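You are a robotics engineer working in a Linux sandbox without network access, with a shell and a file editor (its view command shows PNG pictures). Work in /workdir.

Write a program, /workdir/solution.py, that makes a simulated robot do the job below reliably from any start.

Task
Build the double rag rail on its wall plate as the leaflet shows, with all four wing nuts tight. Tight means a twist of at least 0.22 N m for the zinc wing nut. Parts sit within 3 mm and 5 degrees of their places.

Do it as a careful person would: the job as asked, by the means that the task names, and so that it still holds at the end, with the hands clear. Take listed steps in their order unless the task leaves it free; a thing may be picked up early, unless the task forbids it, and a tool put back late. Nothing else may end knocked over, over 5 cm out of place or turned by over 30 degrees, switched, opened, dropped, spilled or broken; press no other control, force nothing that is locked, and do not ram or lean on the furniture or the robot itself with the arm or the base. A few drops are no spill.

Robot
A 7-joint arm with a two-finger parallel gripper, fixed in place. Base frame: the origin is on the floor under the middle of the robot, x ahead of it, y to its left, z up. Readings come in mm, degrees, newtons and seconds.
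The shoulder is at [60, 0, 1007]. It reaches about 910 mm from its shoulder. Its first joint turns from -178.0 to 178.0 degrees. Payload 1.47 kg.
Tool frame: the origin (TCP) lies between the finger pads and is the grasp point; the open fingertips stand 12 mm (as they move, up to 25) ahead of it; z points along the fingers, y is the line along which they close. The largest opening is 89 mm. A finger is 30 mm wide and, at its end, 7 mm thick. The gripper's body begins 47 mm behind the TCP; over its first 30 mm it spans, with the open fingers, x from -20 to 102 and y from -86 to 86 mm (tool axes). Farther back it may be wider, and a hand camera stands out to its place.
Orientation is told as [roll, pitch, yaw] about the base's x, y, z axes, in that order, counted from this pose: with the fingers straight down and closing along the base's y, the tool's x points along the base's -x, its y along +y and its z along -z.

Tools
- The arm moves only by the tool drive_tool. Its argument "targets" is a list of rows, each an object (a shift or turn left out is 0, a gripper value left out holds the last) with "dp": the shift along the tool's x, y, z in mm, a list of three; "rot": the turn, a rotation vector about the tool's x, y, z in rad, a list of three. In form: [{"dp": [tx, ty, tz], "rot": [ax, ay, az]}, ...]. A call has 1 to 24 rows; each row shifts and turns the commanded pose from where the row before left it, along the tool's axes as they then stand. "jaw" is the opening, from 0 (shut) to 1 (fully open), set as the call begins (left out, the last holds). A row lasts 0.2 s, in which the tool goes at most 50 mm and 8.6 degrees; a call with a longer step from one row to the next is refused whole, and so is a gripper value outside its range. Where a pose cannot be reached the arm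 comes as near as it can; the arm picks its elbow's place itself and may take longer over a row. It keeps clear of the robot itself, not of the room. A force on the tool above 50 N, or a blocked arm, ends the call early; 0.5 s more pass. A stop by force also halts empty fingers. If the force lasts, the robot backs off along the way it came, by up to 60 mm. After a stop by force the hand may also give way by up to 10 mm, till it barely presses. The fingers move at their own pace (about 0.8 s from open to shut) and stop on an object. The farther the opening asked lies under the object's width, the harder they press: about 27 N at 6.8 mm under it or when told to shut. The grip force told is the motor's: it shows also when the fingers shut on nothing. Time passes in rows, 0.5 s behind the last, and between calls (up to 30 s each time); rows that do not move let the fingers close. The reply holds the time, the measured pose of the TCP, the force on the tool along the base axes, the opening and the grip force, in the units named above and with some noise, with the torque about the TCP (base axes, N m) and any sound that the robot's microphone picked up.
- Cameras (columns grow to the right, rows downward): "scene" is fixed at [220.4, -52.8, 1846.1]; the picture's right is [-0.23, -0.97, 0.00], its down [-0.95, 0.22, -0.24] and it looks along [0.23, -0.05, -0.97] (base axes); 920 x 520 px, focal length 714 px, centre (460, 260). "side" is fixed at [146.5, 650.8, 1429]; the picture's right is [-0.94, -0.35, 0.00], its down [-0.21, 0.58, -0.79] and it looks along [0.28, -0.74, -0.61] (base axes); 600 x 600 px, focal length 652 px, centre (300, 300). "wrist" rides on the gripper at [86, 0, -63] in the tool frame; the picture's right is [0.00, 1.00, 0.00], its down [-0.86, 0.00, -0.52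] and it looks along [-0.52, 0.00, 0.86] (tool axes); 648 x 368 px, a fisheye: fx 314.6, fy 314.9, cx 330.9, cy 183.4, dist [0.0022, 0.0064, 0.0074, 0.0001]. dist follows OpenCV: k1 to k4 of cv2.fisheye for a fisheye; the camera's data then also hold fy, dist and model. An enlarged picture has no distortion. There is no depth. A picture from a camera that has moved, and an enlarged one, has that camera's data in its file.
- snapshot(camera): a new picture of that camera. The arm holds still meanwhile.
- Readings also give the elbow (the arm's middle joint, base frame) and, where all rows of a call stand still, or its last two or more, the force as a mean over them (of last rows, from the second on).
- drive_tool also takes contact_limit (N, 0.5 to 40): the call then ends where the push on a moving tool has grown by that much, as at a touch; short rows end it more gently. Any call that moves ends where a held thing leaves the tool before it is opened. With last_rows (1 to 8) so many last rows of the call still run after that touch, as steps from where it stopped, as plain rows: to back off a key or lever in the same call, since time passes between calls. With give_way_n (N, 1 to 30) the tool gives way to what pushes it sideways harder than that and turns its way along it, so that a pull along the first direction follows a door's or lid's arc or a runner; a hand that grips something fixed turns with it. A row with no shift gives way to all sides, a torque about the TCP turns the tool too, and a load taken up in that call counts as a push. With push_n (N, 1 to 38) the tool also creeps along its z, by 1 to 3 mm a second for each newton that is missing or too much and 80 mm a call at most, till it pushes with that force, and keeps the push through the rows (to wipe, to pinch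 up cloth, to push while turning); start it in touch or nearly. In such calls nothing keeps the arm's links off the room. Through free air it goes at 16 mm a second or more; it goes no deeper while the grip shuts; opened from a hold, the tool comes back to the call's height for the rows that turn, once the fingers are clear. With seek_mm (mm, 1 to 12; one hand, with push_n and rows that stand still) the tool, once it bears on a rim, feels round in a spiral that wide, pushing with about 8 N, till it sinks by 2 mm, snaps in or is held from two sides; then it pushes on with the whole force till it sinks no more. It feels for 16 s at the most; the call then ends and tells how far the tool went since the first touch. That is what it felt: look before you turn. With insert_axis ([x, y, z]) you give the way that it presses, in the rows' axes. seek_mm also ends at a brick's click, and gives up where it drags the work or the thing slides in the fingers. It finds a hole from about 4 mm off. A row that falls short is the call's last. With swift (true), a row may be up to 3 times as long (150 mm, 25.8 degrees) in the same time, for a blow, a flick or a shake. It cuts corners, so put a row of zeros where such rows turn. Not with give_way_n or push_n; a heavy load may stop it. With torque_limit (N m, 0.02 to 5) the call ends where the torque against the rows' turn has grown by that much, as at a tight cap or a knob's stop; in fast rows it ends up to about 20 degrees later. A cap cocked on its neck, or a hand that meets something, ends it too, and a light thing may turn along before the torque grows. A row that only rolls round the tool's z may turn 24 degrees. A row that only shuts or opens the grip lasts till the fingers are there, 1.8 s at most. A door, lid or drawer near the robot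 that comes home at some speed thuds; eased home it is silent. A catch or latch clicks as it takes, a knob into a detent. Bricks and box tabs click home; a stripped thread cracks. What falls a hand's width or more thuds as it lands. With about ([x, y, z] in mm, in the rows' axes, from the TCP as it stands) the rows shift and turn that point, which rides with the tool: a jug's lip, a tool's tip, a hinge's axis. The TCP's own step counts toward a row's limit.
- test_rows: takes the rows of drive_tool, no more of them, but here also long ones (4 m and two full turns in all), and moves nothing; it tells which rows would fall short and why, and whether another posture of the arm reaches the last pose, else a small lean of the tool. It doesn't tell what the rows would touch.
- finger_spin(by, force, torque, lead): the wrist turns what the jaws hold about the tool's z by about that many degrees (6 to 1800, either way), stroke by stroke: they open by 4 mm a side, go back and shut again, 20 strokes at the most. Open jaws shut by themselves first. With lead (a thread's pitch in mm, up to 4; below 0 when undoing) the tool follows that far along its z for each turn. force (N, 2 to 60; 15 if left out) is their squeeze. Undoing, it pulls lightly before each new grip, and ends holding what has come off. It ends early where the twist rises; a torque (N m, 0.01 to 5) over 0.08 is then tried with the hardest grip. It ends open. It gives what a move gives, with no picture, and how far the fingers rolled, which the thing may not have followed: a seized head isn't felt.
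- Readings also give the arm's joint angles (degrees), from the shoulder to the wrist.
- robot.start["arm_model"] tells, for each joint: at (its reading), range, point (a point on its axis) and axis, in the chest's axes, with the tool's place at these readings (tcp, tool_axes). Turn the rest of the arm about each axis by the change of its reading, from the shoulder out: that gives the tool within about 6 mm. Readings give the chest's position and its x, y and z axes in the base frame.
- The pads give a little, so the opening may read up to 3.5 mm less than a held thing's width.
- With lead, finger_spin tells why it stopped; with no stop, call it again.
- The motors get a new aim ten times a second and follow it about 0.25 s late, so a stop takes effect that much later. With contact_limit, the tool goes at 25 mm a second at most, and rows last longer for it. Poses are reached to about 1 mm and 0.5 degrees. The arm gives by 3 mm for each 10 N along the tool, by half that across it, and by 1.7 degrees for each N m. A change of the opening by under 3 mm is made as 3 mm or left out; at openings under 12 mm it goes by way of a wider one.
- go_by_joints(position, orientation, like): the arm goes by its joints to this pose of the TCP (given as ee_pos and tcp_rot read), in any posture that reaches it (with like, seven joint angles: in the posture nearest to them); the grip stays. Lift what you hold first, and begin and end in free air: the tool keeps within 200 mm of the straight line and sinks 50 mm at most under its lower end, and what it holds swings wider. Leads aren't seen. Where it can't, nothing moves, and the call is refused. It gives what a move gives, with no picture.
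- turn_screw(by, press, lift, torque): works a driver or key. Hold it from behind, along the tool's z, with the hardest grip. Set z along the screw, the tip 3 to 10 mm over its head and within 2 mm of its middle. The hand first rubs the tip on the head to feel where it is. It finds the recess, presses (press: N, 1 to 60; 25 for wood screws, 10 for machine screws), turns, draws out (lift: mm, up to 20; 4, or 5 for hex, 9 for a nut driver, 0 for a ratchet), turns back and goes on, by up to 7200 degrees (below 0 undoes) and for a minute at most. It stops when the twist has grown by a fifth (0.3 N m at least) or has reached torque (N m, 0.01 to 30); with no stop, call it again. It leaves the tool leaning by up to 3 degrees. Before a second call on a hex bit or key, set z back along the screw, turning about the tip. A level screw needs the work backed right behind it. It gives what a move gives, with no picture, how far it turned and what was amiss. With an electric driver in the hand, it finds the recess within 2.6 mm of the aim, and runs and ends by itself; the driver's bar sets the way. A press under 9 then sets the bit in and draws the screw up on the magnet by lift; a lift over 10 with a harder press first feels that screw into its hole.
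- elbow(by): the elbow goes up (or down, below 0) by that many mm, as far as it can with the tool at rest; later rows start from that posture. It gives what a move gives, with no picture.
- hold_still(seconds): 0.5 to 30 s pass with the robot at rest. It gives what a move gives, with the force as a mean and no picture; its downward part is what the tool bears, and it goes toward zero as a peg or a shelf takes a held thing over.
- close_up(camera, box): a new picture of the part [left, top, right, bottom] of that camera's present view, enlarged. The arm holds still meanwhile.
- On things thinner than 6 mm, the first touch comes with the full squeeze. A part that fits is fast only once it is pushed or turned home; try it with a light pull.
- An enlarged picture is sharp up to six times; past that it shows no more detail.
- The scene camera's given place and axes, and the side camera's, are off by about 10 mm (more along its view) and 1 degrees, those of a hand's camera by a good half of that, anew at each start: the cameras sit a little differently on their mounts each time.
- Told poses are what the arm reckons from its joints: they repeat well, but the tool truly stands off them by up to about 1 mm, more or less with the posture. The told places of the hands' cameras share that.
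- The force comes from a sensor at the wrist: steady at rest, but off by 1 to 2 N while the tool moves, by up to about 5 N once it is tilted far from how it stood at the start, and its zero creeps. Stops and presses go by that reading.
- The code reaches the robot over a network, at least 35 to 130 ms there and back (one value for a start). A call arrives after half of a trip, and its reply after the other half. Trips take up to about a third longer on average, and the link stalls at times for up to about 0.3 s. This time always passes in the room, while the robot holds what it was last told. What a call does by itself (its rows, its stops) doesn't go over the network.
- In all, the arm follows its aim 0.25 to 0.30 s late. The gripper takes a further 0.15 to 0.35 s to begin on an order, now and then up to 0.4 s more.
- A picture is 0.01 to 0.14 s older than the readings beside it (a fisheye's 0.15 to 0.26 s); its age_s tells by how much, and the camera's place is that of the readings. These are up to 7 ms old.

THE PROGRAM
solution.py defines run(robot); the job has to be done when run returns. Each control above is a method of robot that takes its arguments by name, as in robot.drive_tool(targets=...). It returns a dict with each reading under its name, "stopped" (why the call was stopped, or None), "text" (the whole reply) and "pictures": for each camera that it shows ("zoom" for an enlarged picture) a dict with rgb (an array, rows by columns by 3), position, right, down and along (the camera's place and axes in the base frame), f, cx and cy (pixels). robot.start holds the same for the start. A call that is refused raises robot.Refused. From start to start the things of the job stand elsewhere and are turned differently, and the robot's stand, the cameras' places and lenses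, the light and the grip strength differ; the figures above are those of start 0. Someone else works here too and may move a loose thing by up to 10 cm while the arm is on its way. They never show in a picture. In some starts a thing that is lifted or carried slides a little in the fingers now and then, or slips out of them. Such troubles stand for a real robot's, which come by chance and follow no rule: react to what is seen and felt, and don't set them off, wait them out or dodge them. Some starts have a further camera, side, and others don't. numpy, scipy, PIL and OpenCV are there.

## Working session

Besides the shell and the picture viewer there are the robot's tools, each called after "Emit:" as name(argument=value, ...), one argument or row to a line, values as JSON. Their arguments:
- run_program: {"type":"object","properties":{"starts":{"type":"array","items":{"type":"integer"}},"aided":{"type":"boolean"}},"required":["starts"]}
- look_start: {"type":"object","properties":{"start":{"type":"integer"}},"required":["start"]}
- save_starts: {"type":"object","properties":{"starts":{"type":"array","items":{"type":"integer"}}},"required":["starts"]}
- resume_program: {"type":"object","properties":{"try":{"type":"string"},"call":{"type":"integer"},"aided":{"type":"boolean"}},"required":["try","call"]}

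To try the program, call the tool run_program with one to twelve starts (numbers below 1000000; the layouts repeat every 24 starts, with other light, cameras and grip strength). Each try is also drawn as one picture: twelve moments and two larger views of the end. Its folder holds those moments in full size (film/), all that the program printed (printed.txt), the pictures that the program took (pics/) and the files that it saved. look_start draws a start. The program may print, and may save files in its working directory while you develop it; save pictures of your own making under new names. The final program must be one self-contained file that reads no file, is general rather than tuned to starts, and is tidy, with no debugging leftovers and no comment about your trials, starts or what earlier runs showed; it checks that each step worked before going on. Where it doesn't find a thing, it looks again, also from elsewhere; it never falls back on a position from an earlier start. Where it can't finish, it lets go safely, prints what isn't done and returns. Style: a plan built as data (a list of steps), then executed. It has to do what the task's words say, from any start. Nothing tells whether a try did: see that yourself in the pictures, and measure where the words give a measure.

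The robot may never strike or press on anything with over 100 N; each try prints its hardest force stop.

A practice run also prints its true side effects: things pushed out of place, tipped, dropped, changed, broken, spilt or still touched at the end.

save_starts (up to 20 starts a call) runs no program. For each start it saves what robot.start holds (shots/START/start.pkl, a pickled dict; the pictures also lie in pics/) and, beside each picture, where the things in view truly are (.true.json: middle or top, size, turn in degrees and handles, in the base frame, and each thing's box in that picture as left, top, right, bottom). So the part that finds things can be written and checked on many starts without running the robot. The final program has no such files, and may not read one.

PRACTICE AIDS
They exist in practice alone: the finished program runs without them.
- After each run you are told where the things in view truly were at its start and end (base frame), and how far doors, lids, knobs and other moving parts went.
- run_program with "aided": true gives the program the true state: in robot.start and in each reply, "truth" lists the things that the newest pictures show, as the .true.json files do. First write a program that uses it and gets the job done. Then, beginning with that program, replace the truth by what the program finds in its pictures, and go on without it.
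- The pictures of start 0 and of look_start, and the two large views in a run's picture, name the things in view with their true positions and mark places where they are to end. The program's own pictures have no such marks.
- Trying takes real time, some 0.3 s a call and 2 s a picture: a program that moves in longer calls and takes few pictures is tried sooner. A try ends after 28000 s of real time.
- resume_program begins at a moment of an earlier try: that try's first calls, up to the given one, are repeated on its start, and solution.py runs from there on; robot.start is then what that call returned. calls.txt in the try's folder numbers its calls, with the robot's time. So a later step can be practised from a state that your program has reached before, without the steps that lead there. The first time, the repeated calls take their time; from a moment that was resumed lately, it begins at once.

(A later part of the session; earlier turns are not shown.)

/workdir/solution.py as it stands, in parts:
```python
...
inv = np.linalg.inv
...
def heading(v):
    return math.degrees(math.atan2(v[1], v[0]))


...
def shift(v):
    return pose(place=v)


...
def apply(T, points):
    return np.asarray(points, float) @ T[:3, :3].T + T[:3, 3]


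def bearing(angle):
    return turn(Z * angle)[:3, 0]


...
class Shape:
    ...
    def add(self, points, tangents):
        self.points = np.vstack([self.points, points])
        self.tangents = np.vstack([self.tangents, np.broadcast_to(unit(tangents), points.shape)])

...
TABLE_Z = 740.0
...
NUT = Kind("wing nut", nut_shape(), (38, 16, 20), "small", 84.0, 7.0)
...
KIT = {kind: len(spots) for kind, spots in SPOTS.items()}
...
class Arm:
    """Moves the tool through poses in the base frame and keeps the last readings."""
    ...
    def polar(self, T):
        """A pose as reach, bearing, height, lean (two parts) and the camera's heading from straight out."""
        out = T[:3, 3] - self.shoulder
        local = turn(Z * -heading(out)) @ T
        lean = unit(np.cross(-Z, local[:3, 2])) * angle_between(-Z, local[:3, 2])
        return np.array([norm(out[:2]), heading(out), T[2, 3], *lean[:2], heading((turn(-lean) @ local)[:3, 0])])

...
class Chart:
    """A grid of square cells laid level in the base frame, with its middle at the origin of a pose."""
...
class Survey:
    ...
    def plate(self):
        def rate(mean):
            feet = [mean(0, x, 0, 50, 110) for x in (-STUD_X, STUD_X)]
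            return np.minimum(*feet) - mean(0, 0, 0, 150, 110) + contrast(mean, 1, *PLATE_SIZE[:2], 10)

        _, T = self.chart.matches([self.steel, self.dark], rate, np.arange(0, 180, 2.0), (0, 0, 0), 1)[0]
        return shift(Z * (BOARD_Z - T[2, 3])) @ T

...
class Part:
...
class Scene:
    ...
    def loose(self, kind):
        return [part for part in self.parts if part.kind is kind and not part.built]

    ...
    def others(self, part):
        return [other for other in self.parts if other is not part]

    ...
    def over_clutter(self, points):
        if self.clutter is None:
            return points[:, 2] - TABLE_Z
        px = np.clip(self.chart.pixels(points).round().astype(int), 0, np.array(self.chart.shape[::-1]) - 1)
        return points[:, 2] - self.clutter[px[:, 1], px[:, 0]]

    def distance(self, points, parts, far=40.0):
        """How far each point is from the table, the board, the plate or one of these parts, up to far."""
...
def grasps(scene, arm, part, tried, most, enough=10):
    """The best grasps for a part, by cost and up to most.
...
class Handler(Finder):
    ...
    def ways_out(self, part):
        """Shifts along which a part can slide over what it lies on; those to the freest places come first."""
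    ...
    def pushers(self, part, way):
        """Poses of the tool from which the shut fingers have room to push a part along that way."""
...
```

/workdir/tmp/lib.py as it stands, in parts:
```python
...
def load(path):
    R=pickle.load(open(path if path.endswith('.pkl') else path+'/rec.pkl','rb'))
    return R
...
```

```bash
cd /workdir && cat src/85_nut.py src/88_plan.py; ls runs/039_start128/*.pkl; tail -30 runs/039_start128/printed.txt
```

```text
# ---------------------------------------------------------------------------
# The wing nuts
# ---------------------------------------------------------------------------

SPIN_OPENING = 46.0     # the fingers swing clear of the wings
HUB_GRIP = 17.5         # how high the TCP stands over the middle of a nut held by its hub
CAUGHT = 9.5            # a nut that stands less high over its seat has dropped onto the thread
SNUG, TIGHT = 0.12, 0.36    # N m


class Fitter(Builder):
    def move_nuts_aside(self):
        """Brings nuts that would be hard to get at beside the finished rail to a free place."""
        scene = self.scene
        rail = [Part(kind, scene.plate @ seats(kind, spot)[0], True) for kind in KIT for spot in SPOTS[kind].values()]
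        for _ in range(8):
            shut_in = (nut for nut in scene.loose(NUT) if box_distance(nut.place[None], scene.plate, PLATE_SIZE) < 90
                       and not grasps(replace(scene, parts=rail), self.arm, nut, [], AWKWARD, 1))
            if not any(self.make_room(nut) for nut in shut_in):
                return

    def nut_is_upright(self):
        return (angle_between(self.grip[:3, 2], -Z) < 5 and abs(self.grip[0, 3]) < 6) or None

    def swing_room(self, spot):
        """The lowest and the highest heading of the camera between which to turn the nut at this spot."""
        place = apply(self.scene.plate, [*spot, NUT.level + HUB_GRIP + 2])
        angles = self.radial(place) + np.arange(-160, 161, 10)
        hand = hand_points(round(SPIN_OPENING))[0]
        costs = [self.arm.strain(T) + max(0, 40 - self.scene.over_clutter(apply(T, hand)).min()) / 25
                 for T in (upright_tool(place, angle) for angle in angles)]
        return cheapest((max(costs[i:i + n + 1]) + np.mean(costs[i:i + n + 1]) / 10 + extra, angles[[i, i + n]])
                        for n, extra in ((18, 0), (9, 0.3)) for i in range(len(angles) - n))[0]

    def camera_heading(self):
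        """Counted on from straight out, so that it does not wrap within the wrist's range."""
        return self.radial(self.arm.aim[:3, 3]) + self.arm.polar(self.arm.aim)[5]

    def screw(self, by, step, axis=None, **options):
        """Turns the tool clockwise round an upright axis, following the thread down; tells whether it got there."""
        start = self.arm.aim
        axis = start[:3, 3] if axis is None else axis
        return self.arm.drive([shift(-Z * THREAD_PITCH * angle / 360) @ turn(-Z * angle, axis) @ start
                               for angle in np.linspace(0, by, 1 + math.ceil(by / step))[1:]], **options)

    def start_nut(self, spot):
        """Sets a nut on a stud and gives it its first turn; a light pull tells that it has caught."""
        for nut in self.scene.loose(NUT):       # one may be on the stud already
            nut.built = nut.upright and norm(nut.place - apply(self.scene.plate, [*spot, NUT.level + 4])) < 7
        if self.scene.built_at(NUT, spot):
            return
        arm = self.arm
        low, high = self.swing_room(spot)
        self.fetch(NUT, self.nut_is_upright)
        wings = (inv(self.scene.plate) @ upright_tool(None, high) @ self.grip)[:3, 0]
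        seat = shift([*spot, NUT.level]) @ turn(Z * heading(wings))
        for offset in FEELERS:
            aim = shift(offset) @ seat
            self.line_up(aim)
            if angle_between(self.grip[:3, 2], -Z) > 10:
                break
            self.lower(self.tool_for(aim, 5), slow=20, limit=4.0)
            height = arm.pose[2, 3] - self.tool_for(aim)[2, 3]
            LOG("touch", f"{low:.0f} {high:.0f}", height, inv(self.scene.plate @ seat) @ arm.pose @ self.grip)
            if height < CAUGHT:
                self.screw(high - low, 8.0, (arm.aim @ self.grip)[:3, 3], torque_limit=SNUG)
            caught = not self.comes_free(3.0)
            LOG("pull", f"{arm.opening}", caught, inv(self.scene.plate @ seat) @ arm.pose @ self.grip)
            self.check_grip()
            if caught:
                self.let_go(6.0, built=True)
                return
        raise Setback("the wing nut does not catch the thread")

    def sight_nut(self, nut, spot, camera_heading):
        """Looks from just above how high a nut stands on its stud and how it is turned; returns its height."""
        seat = self.scene.plate @ shift([*spot, NUT.level])
        above = upright_tool(seat[:3, 3] + Z * (HUB_GRIP + 45), camera_heading)
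        self.travel(self.lifted(above))
        self.arm.jaws(SPIN_OPENING)
        self.sight_plate(math.copysign(1, spot[0]))
        seat = self.scene.plate @ shift([*spot, NUT.level])
        view = self.look_at(seat[:3, 3] + Z * 4, 26, nut)
        guesses = [seat @ shift(Z * z) @ turn(Z * yaw) for z in (1, 4, 7) for yaw in range(0, 180, 12)]
        seen, score = best(fits(NUT.shape, guesses, [view], 0, 10, slack=(0.4, 0.4, 4, 0.5, 0.5, 15)))
        LOG("nut", "", score, inv(seat) @ seen, [view], NUT.shape, None, seen)
        if score < FAIR_FIT:
            self.scene.lose(nut)
            raise Setback("the wing nut is not on its stud")
        height = seen[2, 3] - seat[2, 3]
        nut.pose = shift(seat[:3, 3] + Z * height) @ turn(Z * heading(seen[:3, 0]))
        return height

    def regrip(self, nut, low, high):
        """Swings the open fingers back and shuts them on a nut: on its hub if there is room, else on its wing tips."""
        arm, wings = self.arm, heading(nut.pose[:3, 0])
        hub, either = (high + 5 - (high + 5 - wings) % period for period in (180, 90))
        place = nut.place * [1, 1, 0] + Z * (max(nut.place[2], self.scene.plate[2, 3] + NUT.level + 1.5) + HUB_GRIP)
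        start, goal = self.camera_heading(), hub if hub > low + 30 else either
        arm.reckon()
        above = place + Z * 16 if arm.aim[2, 3] > place[2] + 16 else place
        arm.drive(straight(arm.aim, upright_tool(above, start), 15.0) + [
            upright_tool(above, angle) for angle in np.linspace(start, goal, 2 + int(abs(goal - start) / 24))[1:]])
        if above is not place:
            arm.trim(upright_tool(above, goal))
            if self.lower(upright_tool(place, goal), limit=5.0) > 2:
                raise Setback("the fingers met something beside the wing nut")
        zero = arm.reply["ft_torque"][2]
        arm.jaws(0)
        if arm.opening < 10:
            raise Setback("the fingers missed the wing nut")
        return zero

    def stroke(self, nut, low, zero, snug):
        """Turns a gripped nut on, briskly while it runs free. Returns the last twist felt."""
        arm, twist = self.arm, 0.0
        start = self.camera_heading()
        slow_until = start - 30 if snug else math.inf
        while twist < TIGHT and self.camera_heading() > low + 2:
            if self.camera_heading() > slow_until:
                self.screw(4, 2)
            else:
                far = nut.place[2] > self.scene.plate[2, 3] + NUT.level + 2.5
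                if not self.screw(self.camera_heading() - low, 24 if far else 12, torque_limit=SNUG):
                    slow_until = self.camera_heading() - 20
            twist = arm.reply["ft_torque"][2] - zero
            if twist > TIGHT:
                arm.rest()
                twist = min(twist, arm.reply["ft_torque"][2] - zero)
            if twist > SNUG:
                slow_until = self.camera_heading() - 20
            LOG("stroke", f"w {arm.opening} F {arm.reply['contact_force']} h {self.camera_heading():.0f} nut {nut.place[2] - self.scene.plate[2, 3] - NUT.level:.1f} tool {arm.pose[2, 3] - self.scene.plate[2, 3] - NUT.level - HUB_GRIP:.1f}", twist, shift(arm.pose[:3, 3] - nut.place))
        by = start - self.camera_heading()
        nut.pose = shift(-Z * THREAD_PITCH * by / 360) @ turn(-Z * by, nut.place) @ nut.pose
        return twist

    def tighten(self, spot):
        """Runs a nut down its stud and tightens it until the wrist feels twist enough."""
        if not self.scene.built_at(NUT, spot):
            self.start_nut(spot)
        nut = self.scene.built_at(NUT, spot)
        low, high = self.swing_room(spot)
        height = self.sight_nut(nut, spot, np.clip(self.camera_heading(), low, high))
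        twist = TIGHT if height < 2.0 else 0.0
        for _ in range(math.ceil((max(height, 0) + 2.5) / THREAD_PITCH * 360 / (high - low)) + 2):
            twist = self.stroke(nut, low, self.regrip(nut, low, high), twist > SNUG)
            self.arm.jaws(SPIN_OPENING)
            if twist >= TIGHT:
                break
        else:
            raise Setback("the wing nut does not come tight")
        if self.sight_nut(nut, spot, self.camera_heading()) > 3.0:
            raise Setback("the wing nut is fast, but stands too high")


# ---------------------------------------------------------------------------
# The plan
# ---------------------------------------------------------------------------

TRIES = 12

PLAN = [
    ("find the wall plate and the parts", Fitter.get_bearings),
    ("move aside the wing nuts that the rail would shut in", Fitter.move_nuts_aside),
    *((f"put on the {side} spacer block", Fitter.install, SPACER, spot) for side, spot in FEET.items()),
    *((f"put on the {side} lower saddle", Fitter.install, SADDLE, spot) for side, spot in FEET.items()),
    *((f"lay in the {row} rail bar", Fitter.install, BAR, spot) for row, spot in GROOVES.items()),
    *((f"put on the {side} upper clamp", Fitter.install, CLAMP, spot) for side, spot in FEET.items()),
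    *((f"put on the {side} steel strap", Fitter.install, STRAP, spot) for side, spot in FEET.items()),
    *((f"centre the {row} rail bar", Fitter.centre_bar, spot) for row, spot in GROOVES.items()),
    *((f"screw on the {stud} wing nut", Fitter.tighten, spot) for stud, spot in STUDS.items()),
    *((f"check that the {stud} wing nut is still tight", Fitter.tighten, spot) for stud, spot in STUDS.items()),
]


def carry_out(fitter, name, action, *arguments):
    """Tries a step until it works, with a new look at the table after each setback; tells whether it did."""
    fitter.tried.clear()
    for attempt in range(TRIES):
        try:
            if attempt:
                fitter.recover()
            action(fitter, *arguments)
            return True
        except (Setback, fitter.arm.robot.Refused, ValueError) as trouble:
            print(f"Could not {name}: {trouble}.")
            LOG("!!!", f"{name}: {trouble}" + (traceback.format_exc() if isinstance(trouble, ValueError) else ""), 0, np.eye(4))
    return False


def run(robot):
    fitter = Fitter(robot)
    steps = list(PLAN)
    try:
        while steps and carry_out(fitter, *steps[0]):
            del steps[0]
    finally:
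        fitter.stand_clear()
        print("Not done: " + "; ".join(step[0] for step in steps) + "." if steps else
              "The rag rail is built, and all four wing nuts are tight.")
runs/039_start128/state_0.pkl
runs/039_start128/state_1.pkl
runs/039_start128/state_10.pkl
runs/039_start128/state_11.pkl
runs/039_start128/state_12.pkl
runs/039_start128/state_13.pkl
runs/039_start128/state_14.pkl
runs/039_start128/state_15.pkl
runs/039_start128/state_16.pkl
runs/039_start128/state_2.pkl
runs/039_start128/state_3.pkl
runs/039_start128/state_4.pkl
runs/039_start128/state_5.pkl
runs/039_start128/state_6.pkl
runs/039_start128/state_7.pkl
runs/039_start128/state_8.pkl
runs/039_start128/state_9.pkl
Could not move aside the wing nuts that the rail would shut in: the wing nut is not where it was.
Could not lay in the far rail bar: the rail bar does not lie rightly in its grooves.
Could not screw on the near left wing nut: the wing nut has rolled.
Could not screw on the near right wing nut: the arm did not get through: stopped in row 5: the held thing left the tool; the commanded pose is now the measured one.
Could not screw on the far right wing nut: there is no way to take the wing nut.
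Could not screw on the far right wing nut: there is no way to take the wing nut.
Could not screw on the far right wing nut: there is no way to take the wing nut.
Could not screw on the far right wing nut: there is no way to take the wing nut.
Could not screw on the far right wing nut: there is no way to take the wing nut.
Could not screw on the far right wing nut: there is no way to take the wing nut.
Could not screw on the far right wing nut: there is no way to take the wing nut.
Could not screw on the far right wing nut: there is no way to take the wing nut.
Could not screw on the far right wing nut: there is no way to take the wing nut.
Could not screw on the far right wing nut: there is no way to take the wing nut.
Could not screw on the far right wing nut: there is no way to take the wing nut.
Could not screw on the far right wing nut: there is no way to take the wing nut.
Not done: screw on the far right wing nut; check that the near left wing nut is still tight; check that the far left wing nut is still tight; check that the near right wing nut is still tight; check that the far right wing nut is still tight.
```

```bash
cd /workdir && cat src/40_arm.py && sed -n 1,200p src/25_parts.py | grep -n "hand_points" ; grep -n "def hand_points" -A42 src/*.py | sed 's/^src\/[^ ]*py[-:]//' 
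```

```text
# ---------------------------------------------------------------------------
# The hand and the arm
# ---------------------------------------------------------------------------

FULL_OPENING = 88.8
FINGERS_DOWN = turn(X * 180)
WRIST = Z * -247.0      # in the tool's frame


def tip_reach(opening):
    """How far the fingertips stand ahead of the TCP; the fingers swing on links of 55 mm."""
    return math.sqrt(55.0 ** 2 - (opening / 2 - 8.9) ** 2) - 30.0


def hand_boxes(opening):
    """The hand as boxes in the tool's frame: (low corner, high corner, room to keep round it)."""
    gap, tip = opening / 2, tip_reach(opening)
    knuckle = 52 + 34 * (opening / FULL_OPENING) ** 0.7
    finger = [((-15, gap, tip - 40), (15, gap + 7, tip), 1.0),
              ((-8, gap + 7, tip - 41), (8, gap + 14, tip - 7.8), 1.0),
              ((-14, gap + 2, -47), (14, gap + 17, tip - 41), 2.0),
              ((-10, gap + 17, -47), (10, gap + 28, tip - 46), 2.0),
              ((-10, gap + 28, -77), (10, knuckle, tip - 56), 3.0)]
    twin = [((a[0], -b[1], a[2]), (b[0], -a[1], b[2]), room) for a, b, room in finger]
    return finger + twin + [((-24, -52, -77), (24, 52, -46), 4.0),      # the body
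                            ((66, -22, -92), (108, 22, -47), 5.0),      # the camera
                            ((-61, -18, -138), (-38, 18, -95), 5.0),    # the box on its back
                            ((-38, -55, -150), (70, 55, -77), 5.0),
                            ((-50, -50, -290), (50, 50, -150), 15.0)]


@functools.lru_cache(maxsize=None)
def hand_points(opening):
    """Points on the hand, each with the room to keep round it."""
    clouds = [(box_points(low, high, 4 + 1.5 * room), room) for low, high, room in hand_boxes(opening)]
    return np.vstack([c for c, _ in clouds]), np.concatenate([np.full(len(c), room) for c, room in clouds])


def hand_shape(opening):
    """What of the hand can stand in its own camera's way."""
    shape = Shape(1.0)
    for low, high, _ in hand_boxes(opening)[:-4]:
        shape.box(np.subtract(low, [1, 0, 1]), np.add(high, [1, 0, 1]), edges=False)
    return shape


def upright_tool(place, camera_heading):
    return shift(place) @ turn(Z * camera_heading) @ FINGERS_DOWN


def straight(start, goal, step, degrees=8.0):
    """Poses along a straight line, the start left out."""
    way, spin = goal[:3, 3] - start[:3, 3], rotation_of(goal @ inv(start))
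    n = max(1, math.ceil(norm(way) / step), math.ceil(norm(spin) / degrees))
    return [moved(start, np.concatenate([way, spin]) * (i + 1) / n) for i in range(n)]


class Setback(Exception):
    """Something did not work; a new look and a new try may mend it."""


class Arm:
    """Moves the tool through poses in the base frame and keeps the last readings."""

    def __init__(self, robot):
        self.robot = robot
        self.shoulder = np.add(robot.start["chest position"], robot.start["arm_model"]["point"][0])
        self.note(robot.start)
        self.aim = self.pose
        self.resting = True

    def note(self, reply):
        self.reply = reply
        axes = Rotation.from_euler("xyz", reply["tcp_rot"], degrees=True).as_matrix() @ np.diag([-1.0, 1.0, -1.0])
        self.pose = pose(axes, reply["ee_pos"])
        self.opening = reply["gripper_width"]
        return reply

    def rows(self, poses):
        steps = (inv(a) @ b for a, b in zip([self.aim] + poses, poses))
        return [{"dp": s[:3, 3].tolist(), "rot": np.radians(rotation_of(s)).tolist()} for s in steps]

    def drive(self, poses, **options):
        """Runs through the poses; tells whether it got to the last without being stopped."""
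        self.resting = False
        for first in range(0, len(poses), 24):
            chunk = poses[first:first + 24]
            reply = self.note(self.robot.drive_tool(targets=self.rows(chunk), **options))
            if reply["stopped"] or "out of reach" in reply["text"]:
                self.aim = self.pose
                return False
            self.aim = chunk[-1]
        return True

    def line(self, goal, step=30.0, **options):
        return self.drive(straight(self.aim, goal, step), **options)

    def rest(self):
        if not self.resting:
            self.note(self.robot.hold_still(seconds=0.5))
            self.resting = True

    def reckon(self):
        """In free air: corrects the pose that the arm is thought to aim at by the readings."""
        off = np.concatenate([self.pose[:3, 3] - self.aim[:3, 3], rotation_of(self.pose @ inv(self.aim))])
        self.aim = moved(self.aim, off if norm(off[:3]) > 1.5 else 0.6 * off)

    def trim(self, goal, within=0.65):
        """In free air: goes to the goal and takes out what the tool stands off it."""
        for _ in range(5):
            self.line(goal)
            self.rest()
            off = inv(goal) @ self.pose
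            if np.abs(off[:3, 3]).max() <= within and np.abs(rotation_of(off)).max() <= 0.45:
                return
            self.reckon()
        if norm(off[:3, 3]) > 2:
            raise Setback("the arm does not get to its place")

    def raise_elbow(self):
        """The elbow drifts sideways and down over many moves; this brings it back up."""
        across = unit(np.cross(Z, apply(self.pose, WRIST) - self.shoulder))
        if abs(np.dot(self.reply["elbow"] - self.shoulder, across)) > 110:
            self.note(self.robot.elbow(by=300))

    @property
    def twisted(self):
        """Whether the shoulder or the wrist has turned over, which costs the arm much of its range."""
        joints = self.reply["joint angles"]
        return abs(wrap(joints[0] - heading(apply(self.pose, WRIST) - self.shoulder))) > 80 or abs(joints[4]) > 125

    def untwist(self):
        """In wide free air: brings the joints back to their plain posture."""
        polar = self.polar(self.pose)
        with contextlib.suppress(self.robot.Refused):
            self.note(self.robot.go_by_joints(position=self.reply["ee_pos"], orientation=self.reply["tcp_rot"],
                                              like=[polar[1], 20, 0, 70, 0, 90, -polar[5]]))
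        self.aim, self.resting = self.pose, False

    def jaws(self, opening):
        self.drive([self.aim], jaw=float(np.clip(opening / FULL_OPENING, 0, 1)))

    def reaches(self, poses):
        """Whether the arm can follow these poses from where it stands."""
        if len(poses) > 24:
            poses = [poses[i] for i in np.linspace(0, len(poses) - 1, 24).round().astype(int)]
        return "fall short" not in self.robot.test_rows(targets=self.rows(poses))["text"]

    def polar(self, T):
        """A pose as reach, bearing, height, lean (two parts) and the camera's heading from straight out."""
        out = T[:3, 3] - self.shoulder
        local = turn(Z * -heading(out)) @ T
        lean = unit(np.cross(-Z, local[:3, 2])) * angle_between(-Z, local[:3, 2])
        return np.array([norm(out[:2]), heading(out), T[2, 3], *lean[:2], heading((turn(-lean) @ local)[:3, 0])])

    def from_polar(self, polar):
        reach, angle, height, lean_x, lean_y, spin = polar
        place = self.shoulder * [1, 1, 0] + bearing(angle) * reach + Z * height
        return shift(place) @ turn(Z * angle) @ turn([lean_x, lean_y, 0]) @ turn(Z * spin) @ FINGERS_DOWN

    def swing(self, start, goal):
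        """Poses round the shoulder from start to goal, which keep the wrist's roll within its range."""
        a, b = self.polar(start), self.polar(goal)
        roll = self.reply["joint angles"][6]
        a[5] = wrap(a[5] + roll) - roll
        for n in itertools.count(1):
            poses = [self.from_polar(a + (b - a) * i / n) for i in range(n + 1)]
            if all(len(straight(p, q, 40.0)) == 1 for p, q in zip(poses, poses[1:])):
                return poses[1:]

    def span(self, T):
        """How far the arm has to stretch from its shoulder for a pose."""
        wrist = apply(T, WRIST) - self.shoulder
        along = np.dot(wrist, T[:3, 2])
        return math.hypot(along, math.sqrt(max(wrist @ wrist - along ** 2, 0)) - 76)

    def strain(self, T):
        """0 for a pose that suits the arm, 1 or more for one that it will hardly reach."""
        span, (*_, inward, spin) = self.span(T), self.polar(T)
        return max(0.0, (span - 600) / 45, (190 - span) / 50, (abs(spin) - 125) / 42, (-inward - 30) / 10)


33:def hand_points(opening):
34-    """Points on the hand, each with the room to keep round it."""
35-    clouds = [(box_points(low, high, 4 + 1.5 * room), room) for low, high, room in hand_boxes(opening)]
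36-    return np.vstack([c for c, _ in clouds]), np.concatenate([np.full(len(c), room) for c, room in clouds])
37-
38-
39-def hand_shape(opening):
40-    """What of the hand can stand in its own camera's way."""
41-    shape = Shape(1.0)
42-    for low, high, _ in hand_boxes(opening)[:-4]:
43-        shape.box(np.subtract(low, [1, 0, 1]), np.add(high, [1, 0, 1]), edges=False)
44-    return shape
45-
46-
47-def upright_tool(place, camera_heading):
48-    return shift(place) @ turn(Z * camera_heading) @ FINGERS_DOWN
49-
50-
51-def straight(start, goal, step, degrees=8.0):
52-    """Poses along a straight line, the start left out."""
53-    way, spin = goal[:3, 3] - start[:3, 3], rotation_of(goal @ inv(start))
54-    n = max(1, math.ceil(norm(way) / step), math.ceil(norm(spin) / degrees))
55-    return [moved(start, np.concatenate([way, spin]) * (i + 1) / n) for i in range(n)]
56-
57-
58-class Setback(Exception):
59-    """Something did not work; a new look and a new try may mend it."""
60-
61-
62-class Arm:
63-    """Moves the tool through poses in the base frame and keeps the last readings."""
64-
65-    def __init__(self, robot):
66-        self.robot = robot
67-        self.shoulder = np.add(robot.start["chest position"], robot.start["arm_model"]["point"][0])
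68-        self.note(robot.start)
69-        self.aim = self.pose
70-        self.resting = True
71-
72-    def note(self, reply):
73-        self.reply = reply
74-        axes = Rotation.from_euler("xyz", reply["tcp_rot"], degrees=True).as_matrix() @ np.diag([-1.0, 1.0, -1.0])
75-        self.pose = pose(axes, reply["ee_pos"])
```

```bash
cd /workdir && cat > tmp/t9.py <<'E'
import sys,pickle,types,time; sys.path.insert(0,'/workdir')
from solution import *
np.set_printoptions(precision=1,suppress=True,linewidth=200)
K={k.name:k for k in KIT}
d,tag='039_start128',16
st=pickle.load(open(f'/workdir/runs/{d}/state_{tag}.pkl','rb'))
s=Scene(st['board'],st['plate'],[Part(K[n],T,b) for n,T,b in st['parts']],[],Chart(st['chart'],(1200,560),1.5),st['clutter'].astype(np.float32))
arm=Arm.__new__(Arm); arm.shoulder=np.add(st['start']['chest position'],st['start']['arm_model']['point'][0])
print(arm.shoulder, s.board, s.plate)
for nut in s.loose(NUT):
    print(nut.pose, apply(inv(s.board),nut.place), nut.upright)
    g=grasps(s,arm,nut,[],math.inf); print(len(g))
    loc=apply(inv(s.board),nut.place)
    for dy in range(-20,120,10):
        pts=np.array([apply(s.board,[loc[0]+dx,loc[1]+dy,0]) for dx in range(-200,201,25)]); pts[:,2]=TABLE_Z
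        print(dy,(-s.over_clutter(pts)).round())
    h=Handler.__new__(Handler); h.scene=s; h.arm=arm
    w=h.ways_out(nut); print(len(w), [x.round() for x in w[:10]])
    for way in w: print(way, len(list(h.pushers(nut,way))))
E
python3 tmp/t9.py; ls runs/039_start128/film; ls runs/039_start128 | tail -40
```

```text
[  60.    0. 1007.] [[  0.    1.   -0.  450.1]
 [ -1.    0.    0.  -70.7]
 [  0.    0.    1.  749. ]
 [  0.    0.    0.    1. ]] [[  0.    1.   -0.  509. ]
 [ -1.    0.    0.  -69.3]
 [  0.    0.    1.  749.5]
 [  0.    0.    0.    1. ]]
[[   0.5    0.3    0.9  637.5]
 [  -0.8   -0.3    0.5 -180.8]
 [   0.3   -0.9    0.1  748.1]
 [   0.     0.     0.     1. ]] [110.1 187.4  -0.9] False
0
-20 [-0. -0. -0. -0. -0. -0. -0. -0. -0. -0. -0. -0. -0. -0. -0. -0. -0.]
-10 [-0. -0. -0. -0. -0. -0. -0. -0. -0. -0. -0. -0. -0. -0. -0. -0. -0.]
0 [-0. -0. -0. -0. -0. -0. -0. -0.  4. -0. -0. -0. -0. -0. -0. -0. -0.]
10 [10. 10. 10. 10. 10. 10. 10. 10. 10. 10. 10. 10. -0. -0. -0. -0. -0.]
20 [30. 30. 30. 30. 30. 30. 30. 30. 30. 30. 30. 30. -0. -0. -0. -0. -0.]
30 [53. 53. 53. 53. 53. 53. 53. 53. 53. 53. 53. 53. -0. -0. -0. -0. -0.]
40 [76. 76. 76. 76. 76. 76. 76. 76. 76. 76. 76. 56.  4.  4.  4.  4.  4.]
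50 [96. 96. 96. 96. 96. 96. 96. 96. 96. 96. 96. 60. 23. 23. 23. 23. 23.]
60 [119. 119. 119. 119. 119. 119. 119. 119. 119. 119. 119.  72.  46.  46.  46.  46.  46.]
70 [142. 142. 142. 142. 142. 142. 142. 142. 142. 142. 131.  89.  70.  70.  70.  70.  70.]
80 [162. 162. 162. 162. 162. 162. 162. 162. 162. 162. 143. 105.  89.  89.  89.  89.  89.]
90 [185. 185. 185. 185. 185. 185. 185. 185. 185. 185. 157. 123. 112. 112. 112. 112. 112.]
100 [208. 208. 208. 208. 208. 208. 208. 208. 208. 208. 176. 146. 136. 136. 136. 136. 136.]
110 [228. 228. 228. 228. 228. 228. 228. 228. 228. 225. 192. 166. 155. 155. 155. 155. 155.]
0 []
00_0s.png
01_49s.png
02_114s.png
03_194s.png
04_354s.png
05_616s.png
06_940s.png
07_1158s.png
08_1446s.png
09_1783s.png
10_2321s.png
11_2865s.png
L325_plate.jpg
L326_examine.jpg
L327_examine.jpg
L329_plate.jpg
L330_examine.jpg
L331_examine.jpg
L333_plate.jpg
L335_plate.jpg
L337_plate.jpg
L338_examine.jpg
L339_examine.jpg
L340_examine.jpg
L342_plate.jpg
L344_plate.jpg
L345_examine.jpg
L346_examine.jpg
calls.txt
film
film.png
log.txt
pics
printed.txt
solution.py
state_0.pkl
state_1.pkl
state_10.pkl
state_11.pkl
state_12.pkl
state_13.pkl
state_14.pkl
state_15.pkl
state_16.pkl
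state_2.pkl
state_3.pkl
state_4.pkl
state_5.pkl
state_6.pkl
state_7.pkl
state_8.pkl
state_9.pkl
```

```bash
cd /workdir && grep -l "Not done" runs/03[4-9]*/printed.txt | while read f; do echo "== $f"; cut -c1-150 $f | uniq -c | head -12; done; cat src/70_work.py
```

```text
== runs/034_start8/printed.txt
      1 Could not lay in the far rail bar: the rail bar slipped out of the fingers.
      8 Could not centre the near rail bar: the rail bar is not in its grooves.
      1 Not done: centre the near rail bar; screw on the near left wing nut; screw on the far left wing nut; screw on the near right wing nut; screw on the fa
== runs/035_start58/printed.txt
      8 Could not put on the left upper clamp: the wall plate is not where it was.
      1 Not done: put on the left upper clamp; put on the right upper clamp; put on the left steel strap; put on the right steel strap; centre the far rail ba
== runs/037_start119/printed.txt
      1 Could not lay in the near rail bar: the rail bar is not in its grooves.
      1 Could not lay in the near rail bar: no rail bar is to be seen.
      1 Could not lay in the near rail bar: there is no way to take the rail bar.
      5 Could not lay in the near rail bar: the rail bar is not in its grooves.
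      1 Not done: lay in the near rail bar; put on the left upper clamp; put on the right upper clamp; put on the left steel strap; put on the right steel str
== runs/039_start128/printed.txt
      1 Could not move aside the wing nuts that the rail would shut in: the wing nut is not where it was.
      1 Could not lay in the far rail bar: the rail bar does not lie rightly in its grooves.
      1 Could not screw on the near left wing nut: the wing nut has rolled.
      1 Could not screw on the near right wing nut: the arm did not get through: stopped in row 5: the held thing left the tool; the commanded pose is now the
     12 Could not screw on the far right wing nut: there is no way to take the wing nut.
      1 Not done: screw on the far right wing nut; check that the near left wing nut is still tight; check that the far left wing nut is still tight; check th
# ---------------------------------------------------------------------------
# Getting about
# ---------------------------------------------------------------------------

TRAVEL_Z = BOARD_Z + 103.0      # nothing of the hand or its load travels lower
LOOK_DISTANCE = 220.0


class Mover:
    def __init__(self, robot):
        self.arm = Arm(robot)
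        self.eye = Eye(self.arm)
        self.scene = Scene()
        self.held = None        # the part in the hand
        self.grip = None        # its pose in the tool's frame
        self.tried = []         # holds that were tried for the step at hand and came to nothing
        self.tile_offsets = itertools.cycle([(0, 0, 0), (-40, -45, 0), (40, 40, 0)])

    def lifted(self, T):
        """The pose, raised as far as it takes to travel safely."""
        points = np.vstack([hand_points(round(self.arm.opening))[0]]
                           + ([apply(self.grip, corners(self.held.kind.size))] if self.held else []))
        points = apply(T, points)
        return shift(Z * max(0, TRAVEL_Z - points[:, 2].min(), 15 - self.scene.over_clutter(points).min())) @ T

    def aloft(self, T):
        """The pose lifted, and drawn in a little where it would else be out of reach."""
        high = self.lifted(T)
        excess = np.clip(self.arm.span(high) - 636, 0, 0.3 * (high[2, 3] - T[2, 3]))
        return shift(-excess * bearing(self.radial(T[:3, 3]))) @ high

    def rise(self, least=0.0):
        """Lifts the hand clear of everything on the board."""
        self.arm.line(self.aloft(shift(Z * least) @ self.arm.aim))

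    def route(self, goal):
        """Up, round and down."""
        start = self.arm.aim
        high = self.aloft(start)
        marks = [start, high] + [self.lifted(T) for T in self.arm.swing(high, self.aloft(goal))] + [goal]
        legs = [straight(a, b, 45.0, 8.4) for a, b in zip(marks, marks[1:]) if not np.allclose(a, b)]
        return sum(legs, []) or [goal]

    def mend_posture(self):
        arm = self.arm
        if arm.twisted:
            LOG("twisted", str(arm.reply["joint angles"]), 0, arm.pose)
            _, angle, *_, spin = arm.polar(arm.aim)
            arm.drive(self.route(arm.from_polar([560, angle, TABLE_Z + 380, 0, 0, spin])))
            if arm.pose[2, 3] > TABLE_Z + 300:
                arm.untwist()
            LOG("untwisted", str(arm.reply["joint angles"]), 0, arm.pose)

    def travel(self, goal):
        self.mend_posture()
        if not self.arm.drive(self.route(goal)):
            raise Setback(f"the arm did not get through: {self.arm.reply['stopped'] or 'out of reach'}")
        self.arm.raise_elbow()

    def can_reach(self, goal, *then):
        self.mend_posture()
        return self.arm.reaches(self.route(goal) + list(then))

    def travel_to_one_of(self, goals):
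        for goal in itertools.islice((T for T in goals if self.arm.strain(T) < 1.2), 12):
            if self.can_reach(goal):
                return self.travel(goal)
        raise Setback("no place to look from is in reach")

    def go_and_face(self, point, camera_heading, distance=LOOK_DISTANCE, tip=0.0):
        """Brings the camera before a point, if it can with this heading and the tool tipped so far toward it."""
        out = bearing(self.radial(point))
        options = []
        for swerve, outward, back in itertools.product((0, 20, -20, 45, -45, 90, -90, 180), (0, 15, 30, -15), (0, 40)):
            angle = camera_heading + swerve
            lean = np.cross(bearing(angle), Z) * tip + np.cross(out, Z) * outward
            T = self.eye.station(point, distance + back, angle, lean)
            high = self.lifted(T)
            cost = abs(swerve) / 60 + abs(outward) / 30 + back / 60 + 3 * self.arm.strain(high)
            options.append((cost + (high[2, 3] - T[2, 3]) / 15, high))
        self.travel_to_one_of(cheapest(options))

    def radial(self, point):
        return heading(point - self.arm.shoulder)

    def look_at(self, points, pad, part=None, plate=True):
        return self.eye.look(points, pad, self.scene.solids(part, plate))


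def cheapest(options):
    """The options of (cost, option) pairs, the cheapest first."""
    return [option for _, option in sorted(options, key=lambda pair: pair[0])]
```

```bash
cd /workdir && sed -n 1,110p src/80_build.py
```

```text
# ---------------------------------------------------------------------------
# Building parts in
# ---------------------------------------------------------------------------

FEELERS = [np.zeros(3)] * 2 + list(0.8 * spokes(Z, 6)[[0, 3, 1, 4, 2, 5]])     # where to aim, try after try


def seats(kind, spot):
    """The poses, in the plate's frame, in which a part sits rightly at this spot."""
    T = shift([*spot, kind.level]) @ turn(Z * (0 if kind is BAR else 90))
    return [T @ turn(Z * yaw) @ turn(X * flip) for yaw in (0, 180) for flip in (0, 180)[:1 + kind.two_sided]]


def over_studs(kind):
    """How high above its seat a part clears the studs."""
    return STUD_TOP - kind.level + kind.size[2] / 2


class Builder(Handler):
    def tool_for(self, seat, height=0.0):
        return self.scene.plate @ shift(Z * height) @ seat @ inv(self.grip)

    def release_height(self, seat):
        """How near to its seat the fingers have room to bring the held part, or None."""
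        width = self.arm.opening + 1.5
        for height in np.arange(0, 8.0):
            T = self.tool_for(seat, height)
            if min(self.scene.room([T], width), self.scene.room([T, T @ shift(-Z * 30)], width + 8)) >= -0.2:
                return height
        return None

    def seat_for_held(self, spot):
        """The seat that the held part can be brought to as it is held now, or None."""
        kind = self.held.kind
        if abs(self.grip[1, 1]) < math.cos(math.radians(4)):
            return None
        options = [(self.arm.strain(T) + abs(self.arm.polar(T)[5]) / 300, seat) for seat in seats(kind, spot)
                   for T in [self.tool_for(seat)] if T[2, 2] < -0.8]
        for seat in cheapest(options):
            if (self.release_height(seat) is not None
                    and self.can_reach(self.tool_for(seat, over_studs(kind) + 15), self.tool_for(seat))):
                return seat
        return None

    def fetch(self, kind, suits):
        """Takes a part up, and sets it down and takes it anew until suits() gives something, which it returns."""
        for _ in range(8):
            parts = sorted(self.scene.loose(kind), key=self.precedence)
            if not parts:
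                raise Setback(f"no {kind.name} is to be seen")
            if self.take_one_of(parts):
                way = suits()
                if way is not None:
                    return way
                self.find_again(self.set_down())
            elif not any(self.make_room(part) for part in parts):
                raise Setback(f"there is no way to take the {kind.name}")
        raise Setback(f"the {kind.name} does not come to lie well in the hand")

    def precedence(self, part):
        """What lies on top is taken first, and what lies right side up."""
        return -round(part.place[2] / 8) - 2 * part.upright - self.scene.parts.index(part) / 100

    def line_up(self, seat):
        """Measures the held part and the plate from close by, and brings the part over its seat."""
        kind, along = self.held.kind, self.scene.plate[:3, 0]
        high = self.lifted(self.tool_for(seat, over_studs(kind)))
        side = math.copysign(1, np.dot(high[:3, 0], along) if kind is BAR else seat[0, 3])
        aside = -55 * side * along      # so that a foot shows beside a block, or before the fingers
        if kind is BAR:
            aside = (apply(self.scene.plate, X * side * STUD_X) - apply(high, [25, 0, 85])) * [1, 1, 0]
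        self.travel(self.lifted(shift(aside) @ high))
        if not self.sight_held():
            raise Setback(f"the {kind.name} is not to be seen in the hand")
        if not self.sight_plate(side):
            raise Setback("the wall plate is not where it was")
        self.arm.line(self.lifted(self.tool_for(seat, over_studs(kind))))
        self.arm.trim(self.tool_for(seat, over_studs(kind) + 3))

    def install(self, kind, spot):
        """Builds a block or a bar in, and sees to it that it sits rightly."""
        for part, seat in itertools.product(self.scene.loose(kind), seats(kind, spot)):
            off = inv(self.scene.plate @ seat) @ part.pose      # it may have fallen onto its seat
            if norm(off[:3, 3]) < 3 and norm(rotation_of(off)) < 4:
                part.pose, part.built = self.scene.plate @ seat, True
        if not self.scene.built_at(kind, spot):
            seat = self.fetch(kind, lambda: self.seat_for_held(spot))
            for offset in FEELERS:
                aim = shift(offset) @ seat
                self.line_up(aim)
                short = self.lower(self.tool_for(aim, over_studs(kind) - 4), slow=8, limit=5.0)
                LOG("entered", str(self.arm.reply["contact_force"]), short, inv(self.tool_for(seat)) @ self.arm.pose)
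                self.check_grip()
                if short < 0.8:
                    break
            else:
                raise Setback(f"the {kind.name} does not go over the studs")
            self.lower(self.tool_for(aim, self.release_height(seat) or 0.0), slow=4, limit=9.0)
            LOG("seated", f"h {self.release_height(seat)} {self.arm.reply['contact_force']}", 0, inv(self.tool_for(seat)) @ self.arm.pose)
            self.let_go(3.0, built=True).pose = self.scene.plate @ seat
            self.rise(40)
        if kind is BAR:
            self.centre_bar(spot)
        else:
            self.seat_block(self.scene.built_at(kind, spot))

    def seat_block(self, part):
        """Looks whether a block lies on its seat; if that is in doubt, presses it down and feels its height."""
        kind = part.kind
        view = self.look_at(part.outline, 12, part)
```

View /workdir/runs/039_start128/L346_examine.jpg

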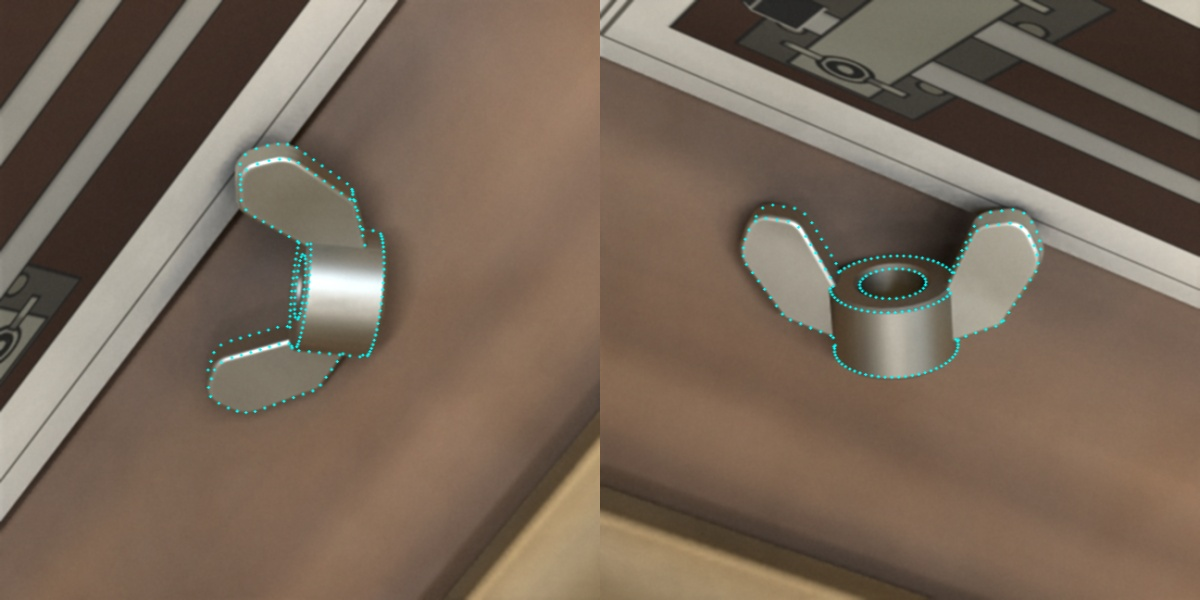

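```bash
cd /workdir && python3 - <<'E'
import json,glob
for f in sorted(glob.glob('shots/*/pics/*scene.true.json'))[:30]:
    d=json.load(open(f))
    things=d if isinstance(d,list) else d.get('things',d)
    for t in things:
        if 'leaf' in str(t.get('name','')) or 'board' in str(t.get('name','')):
            print(f.split('/')[1],{k:v for k,v in t.items() if k!='box'})
E
```

```text
1 {'name': 'rail board', 'centre': [450.0, -20.0, 749.0], 'size': [750.0, 290.0, 18.0], 'yaw': -90.0, 'tilt': 0, 'foot_top_z': [740.0, 758.0]}
12 {'name': 'rail board', 'centre': [503.0, 188.0, 749.0], 'size': [750.0, 290.0, 18.0], 'yaw': -45.0, 'tilt': 0, 'foot_top_z': [740.0, 758.0]}
13 {'name': 'rail board', 'centre': [450.0, -70.0, 749.0], 'size': [750.0, 290.0, 18.0], 'yaw': -90.0, 'tilt': 0, 'foot_top_z': [740.0, 758.0]}
14 {'name': 'rail board', 'centre': [402.0, 303.0, 749.0], 'size': [750.0, 290.0, 18.0], 'yaw': -47.0, 'tilt': 0, 'foot_top_z': [740.0, 758.0]}
15 {'name': 'rail board', 'centre': [509.0, 198.0, 749.0], 'size': [750.0, 290.0, 18.0], 'yaw': -45.0, 'tilt': 0, 'foot_top_z': [740.0, 758.0]}
16 {'name': 'rail board', 'centre': [369.0, 321.0, 749.0], 'size': [750.0, 290.0, 18.0], 'yaw': -46.0, 'tilt': 0, 'foot_top_z': [740.0, 758.0]}
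17 {'name': 'rail board', 'centre': [447.0, -148.0, 749.0], 'size': [750.0, 290.0, 18.0], 'yaw': -91.0, 'tilt': 0, 'foot_top_z': [740.0, 758.0]}
18 {'name': 'rail board', 'centre': [410.0, -153.0, 749.0], 'size': [750.0, 290.0, 18.0], 'yaw': -91.0, 'tilt': 0, 'foot_top_z': [740.0, 758.0]}
19 {'name': 'rail board', 'centre': [474.0, 233.0, 749.0], 'size': [750.0, 290.0, 18.0], 'yaw': -45.0, 'tilt': 0, 'foot_top_z': [740.0, 758.0]}
20 {'name': 'rail board', 'centre': [447.0, -78.0, 749.0], 'size': [750.0, 290.0, 18.0], 'yaw': -92.0, 'tilt': 0, 'foot_top_z': [740.0, 758.0]}
21 {'name': 'rail board', 'centre': [371.0, 311.0, 749.0], 'size': [750.0, 290.0, 18.0], 'yaw': -45.0, 'tilt': 0, 'foot_top_z': [740.0, 758.0]}
22 {'name': 'rail board', 'centre': [450.0, -170.0, 749.0], 'size': [750.0, 290.0, 18.0], 'yaw': -90.0, 'tilt': 0, 'foot_top_z': [740.0, 758.0]}
23 {'name': 'rail board', 'centre': [430.0, 283.0, 749.0], 'size': [750.0, 290.0, 18.0], 'yaw': -45.0, 'tilt': 0, 'foot_top_z': [740.0, 758.0]}
3 {'name': 'rail board', 'centre': [503.0, -19.0, 749.0], 'size': [750.0, 290.0, 18.0], 'yaw': -90.0, 'tilt': 0, 'foot_top_z': [740.0, 758.0]}
4 {'name': 'rail board', 'centre': [403.0, 375.0, 749.0], 'size': [750.0, 290.0, 18.0], 'yaw': -45.0, 'tilt': 0, 'foot_top_z': [740.0, 758.0]}
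6 {'name': 'rail board', 'centre': [509.0, 269.0, 749.0], 'size': [750.0, 290.0, 18.0], 'yaw': -45.0, 'tilt': 0, 'foot_top_z': [740.0, 758.0]}
8 {'name': 'rail board', 'centre': [450.0, -70.0, 749.0], 'size': [750.0, 290.0, 18.0], 'yaw': -90.0, 'tilt': 0, 'foot_top_z': [740.0, 758.0]}
9 {'name': 'rail board', 'centre': [368.0, 339.0, 749.0], 'size': [750.0, 290.0, 18.0], 'yaw': -45.0, 'tilt': 0, 'foot_top_z': [740.0, 758.0]}
```

View /workdir/start0/pics/000_side.png

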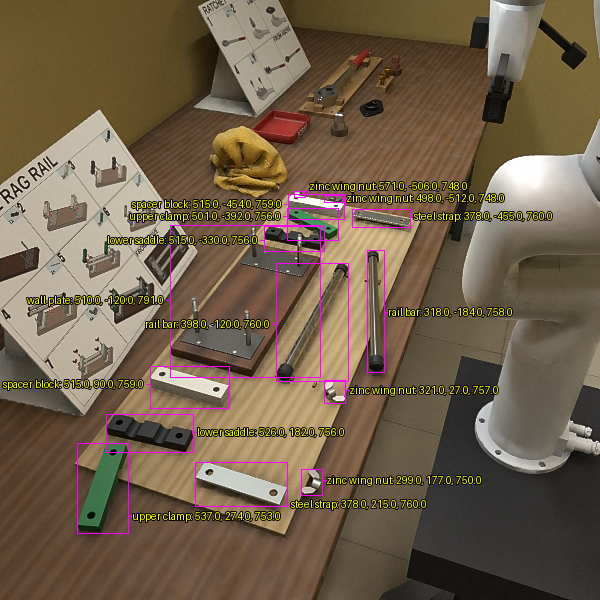

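```bash
cd /workdir && cat > tmp/t10.py <<'E'
import sys,pickle,types,time; sys.path.insert(0,'/workdir')
from solution import *
import solution
np.set_printoptions(precision=1,suppress=True,linewidth=200)
K={k.name:k for k in KIT}
d,tag='039_start128',16
st=pickle.load(open(f'/workdir/runs/{d}/state_{tag}.pkl','rb'))
for scale in (1,1.5/2.2):
    cl=TABLE_Z+(st['clutter'].astype(np.float32)-TABLE_Z)*scale
    s=Scene(st['board'],st['plate'],[Part(K[n],T,b) for n,T,b in st['parts']],[],Chart(st['chart'],(1200,560),1.5),cl)
    arm=Arm.__new__(Arm); arm.shoulder=np.add(st['start']['chest position'],st['start']['arm_model']['point'][0])
    nut=s.loose(NUT)[0]
    h=Handler.__new__(Handler); h.scene=s; h.arm=arm
    print(scale,len(grasps(s,arm,nut,[],math.inf)))
    skin=apply(nut.pose,nut.kind.skin[::7]); slab=skin*[1,1,0]+Z*(skin[:,2].min()+7)
    print('start',s.distance(slab,s.others(nut)).min())
    for angle in range(0,360,15):
        for length in (25,50,90,140):
            way=bearing(heading(s.plate[:3,0])+angle)*length
            track=np.vstack([slab+way*sh for sh in np.linspace(0,1,length//5)[1:]])
            dmin=s.distance(track,s.others(nut)).min()
            if dmin>-25:
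                P=list(itertools.islice(h.pushers(nut,way),5))
                there=Part(NUT,shift(way)@nut.pose)
                print(angle,length,round(dmin,1),len(P),[arm.polar(T).round() for T in P[:1]], len(grasps(replace(s,parts=s.others(nut)),arm,there,[],math.inf,1)) if dmin>-15 else '')
E
time python3 tmp/t10.py
```

```text
Still running in the background as job /tmp/bash_jobs.1000/eac0adbd0bb7 (pid 10877).
```

```bash
cd /workdir; cat /tmp/bash_jobs.1000/eac0adbd0bb7/rc; cat /tmp/bash_jobs.1000/eac0adbd0bb7/stdout; cat /tmp/bash_jobs.1000/eac0adbd0bb7/stderr; ps aux | grep t10 | head
```

```text
agent    10903  0.0  0.0   4320  2608 ?        S    00:05   0:00 grep t10cat: /tmp/bash_jobs.1000/eac0adbd0bb7/rc: No such file or directory
```

```bash
cd /workdir && kill -- -$(cat /tmp/bash_jobs.1000/eac0adbd0bb7/pid); cat > tmp/t10.py <<'E'
import sys,pickle,types,time; sys.path.insert(0,'/workdir')
from solution import *
import solution
np.set_printoptions(precision=1,suppress=True,linewidth=200)
K={k.name:k for k in KIT}
d,tag='039_start128',16
st=pickle.load(open(f'/workdir/runs/{d}/state_{tag}.pkl','rb'))
for scale in (1,1.5/2.2):
    cl=TABLE_Z+(st['clutter'].astype(np.float32)-TABLE_Z)*scale
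    s=Scene(st['board'],st['plate'],[Part(K[n],T,b) for n,T,b in st['parts']],[],Chart(st['chart'],(1200,560),1.5),cl)
    arm=Arm.__new__(Arm); arm.shoulder=np.add(st['start']['chest position'],st['start']['arm_model']['point'][0])
    nut=s.loose(NUT)[0]
    h=Handler.__new__(Handler); h.scene=s; h.arm=arm
    t=time.time(); print(scale,len(grasps(s,arm,nut,[],math.inf)),round(time.time()-t,1))
    skin=apply(nut.pose,nut.kind.skin[::7]); slab=skin*[1,1,0]+Z*(skin[:,2].min()+7)
    print('start',s.distance(slab,s.others(nut)).min())
    for angle in (0,-15,-30,180,195,210):
        for length in (25,90,140):
            way=bearing(heading(s.plate[:3,0])+angle)*length
            track=np.vstack([slab+way*sh for sh in np.linspace(0,1,length//5)[1:]])
            dmin=s.distance(track,s.others(nut)).min()
            t=time.time()
            P=list(itertools.islice(h.pushers(nut,way),1))
            print(angle,length,round(dmin,1),len(P),[arm.polar(T).round() for T in P[:1]],round(time.time()-t,1))
E
timeout 400 python3 -u tmp/t10.py
```

```text
1 0 18.8
start -16.92706602368935
0 25 -14.4 0 [] 0.5
0 90 -14.9 0 [] 0.5
0 140 -14.9 0 [] 0.6
-15 25 -11.4 0 [] 0.4
-15 90 -12.4 0 [] 0.4
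-15 140 -12.4 0 [] 0.4
-30 25 -7.9 0 [] 0.5
-30 90 -9.9 0 [] 0.5
-30 140 -9.9 0 [] 0.5
180 25 -13.4 0 [] 0.5
180 90 -13.4 0 [] 0.5
180 140 -13.9 0 [] 0.5
195 25 -9.9 0 [] 0.5
195 90 -10.4 0 [] 0.5
195 140 -11.4 0 [] 0.6
210 25 -6.4 0 [] 0.5
210 90 -9.9 0 [] 0.5
210 140 -9.9 0 [] 0.5
0.6818181818181818 0 19.6
start -9.449771101814349
0 25 -7.7 1 [array([590., -14., 775.,  -0.,   0., -76.])] 0.0
0 90 -8.1 1 [array([590., -14., 775.,  -0.,   0., -76.])] 0.0
0 140 -8.1 1 [array([590., -14., 775.,  -0.,   0., -76.])] 0.0
-15 25 -5.7 0 [] 0.4
-15 90 -6.4 0 [] 0.4
-15 140 -6.4 0 [] 0.4
-30 25 -3.3 0 [] 0.5
-30 90 -4.7 0 [] 0.5
-30 140 -4.7 0 [] 0.5
180 25 -7.1 1 [array([611., -20., 775.,   0.,  -0., 110.])] 0.0
180 90 -7.1 1 [array([611., -20., 775.,   0.,  -0., 110.])] 0.0
180 140 -7.4 1 [array([611., -20., 775.,   0.,  -0., 110.])] 0.0
195 25 -4.7 1 [array([616., -20., 779., -20., -14., -55.])] 0.3
195 90 -5.0 1 [array([616., -20., 779., -20., -14., -55.])] 0.3
195 140 -5.7 1 [array([616., -20., 779., -20., -14., -55.])] 0.3
210 25 -2.3 0 [] 0.5
210 90 -4.7 0 [] 0.5
210 140 -4.7 0 [] 0.5
```

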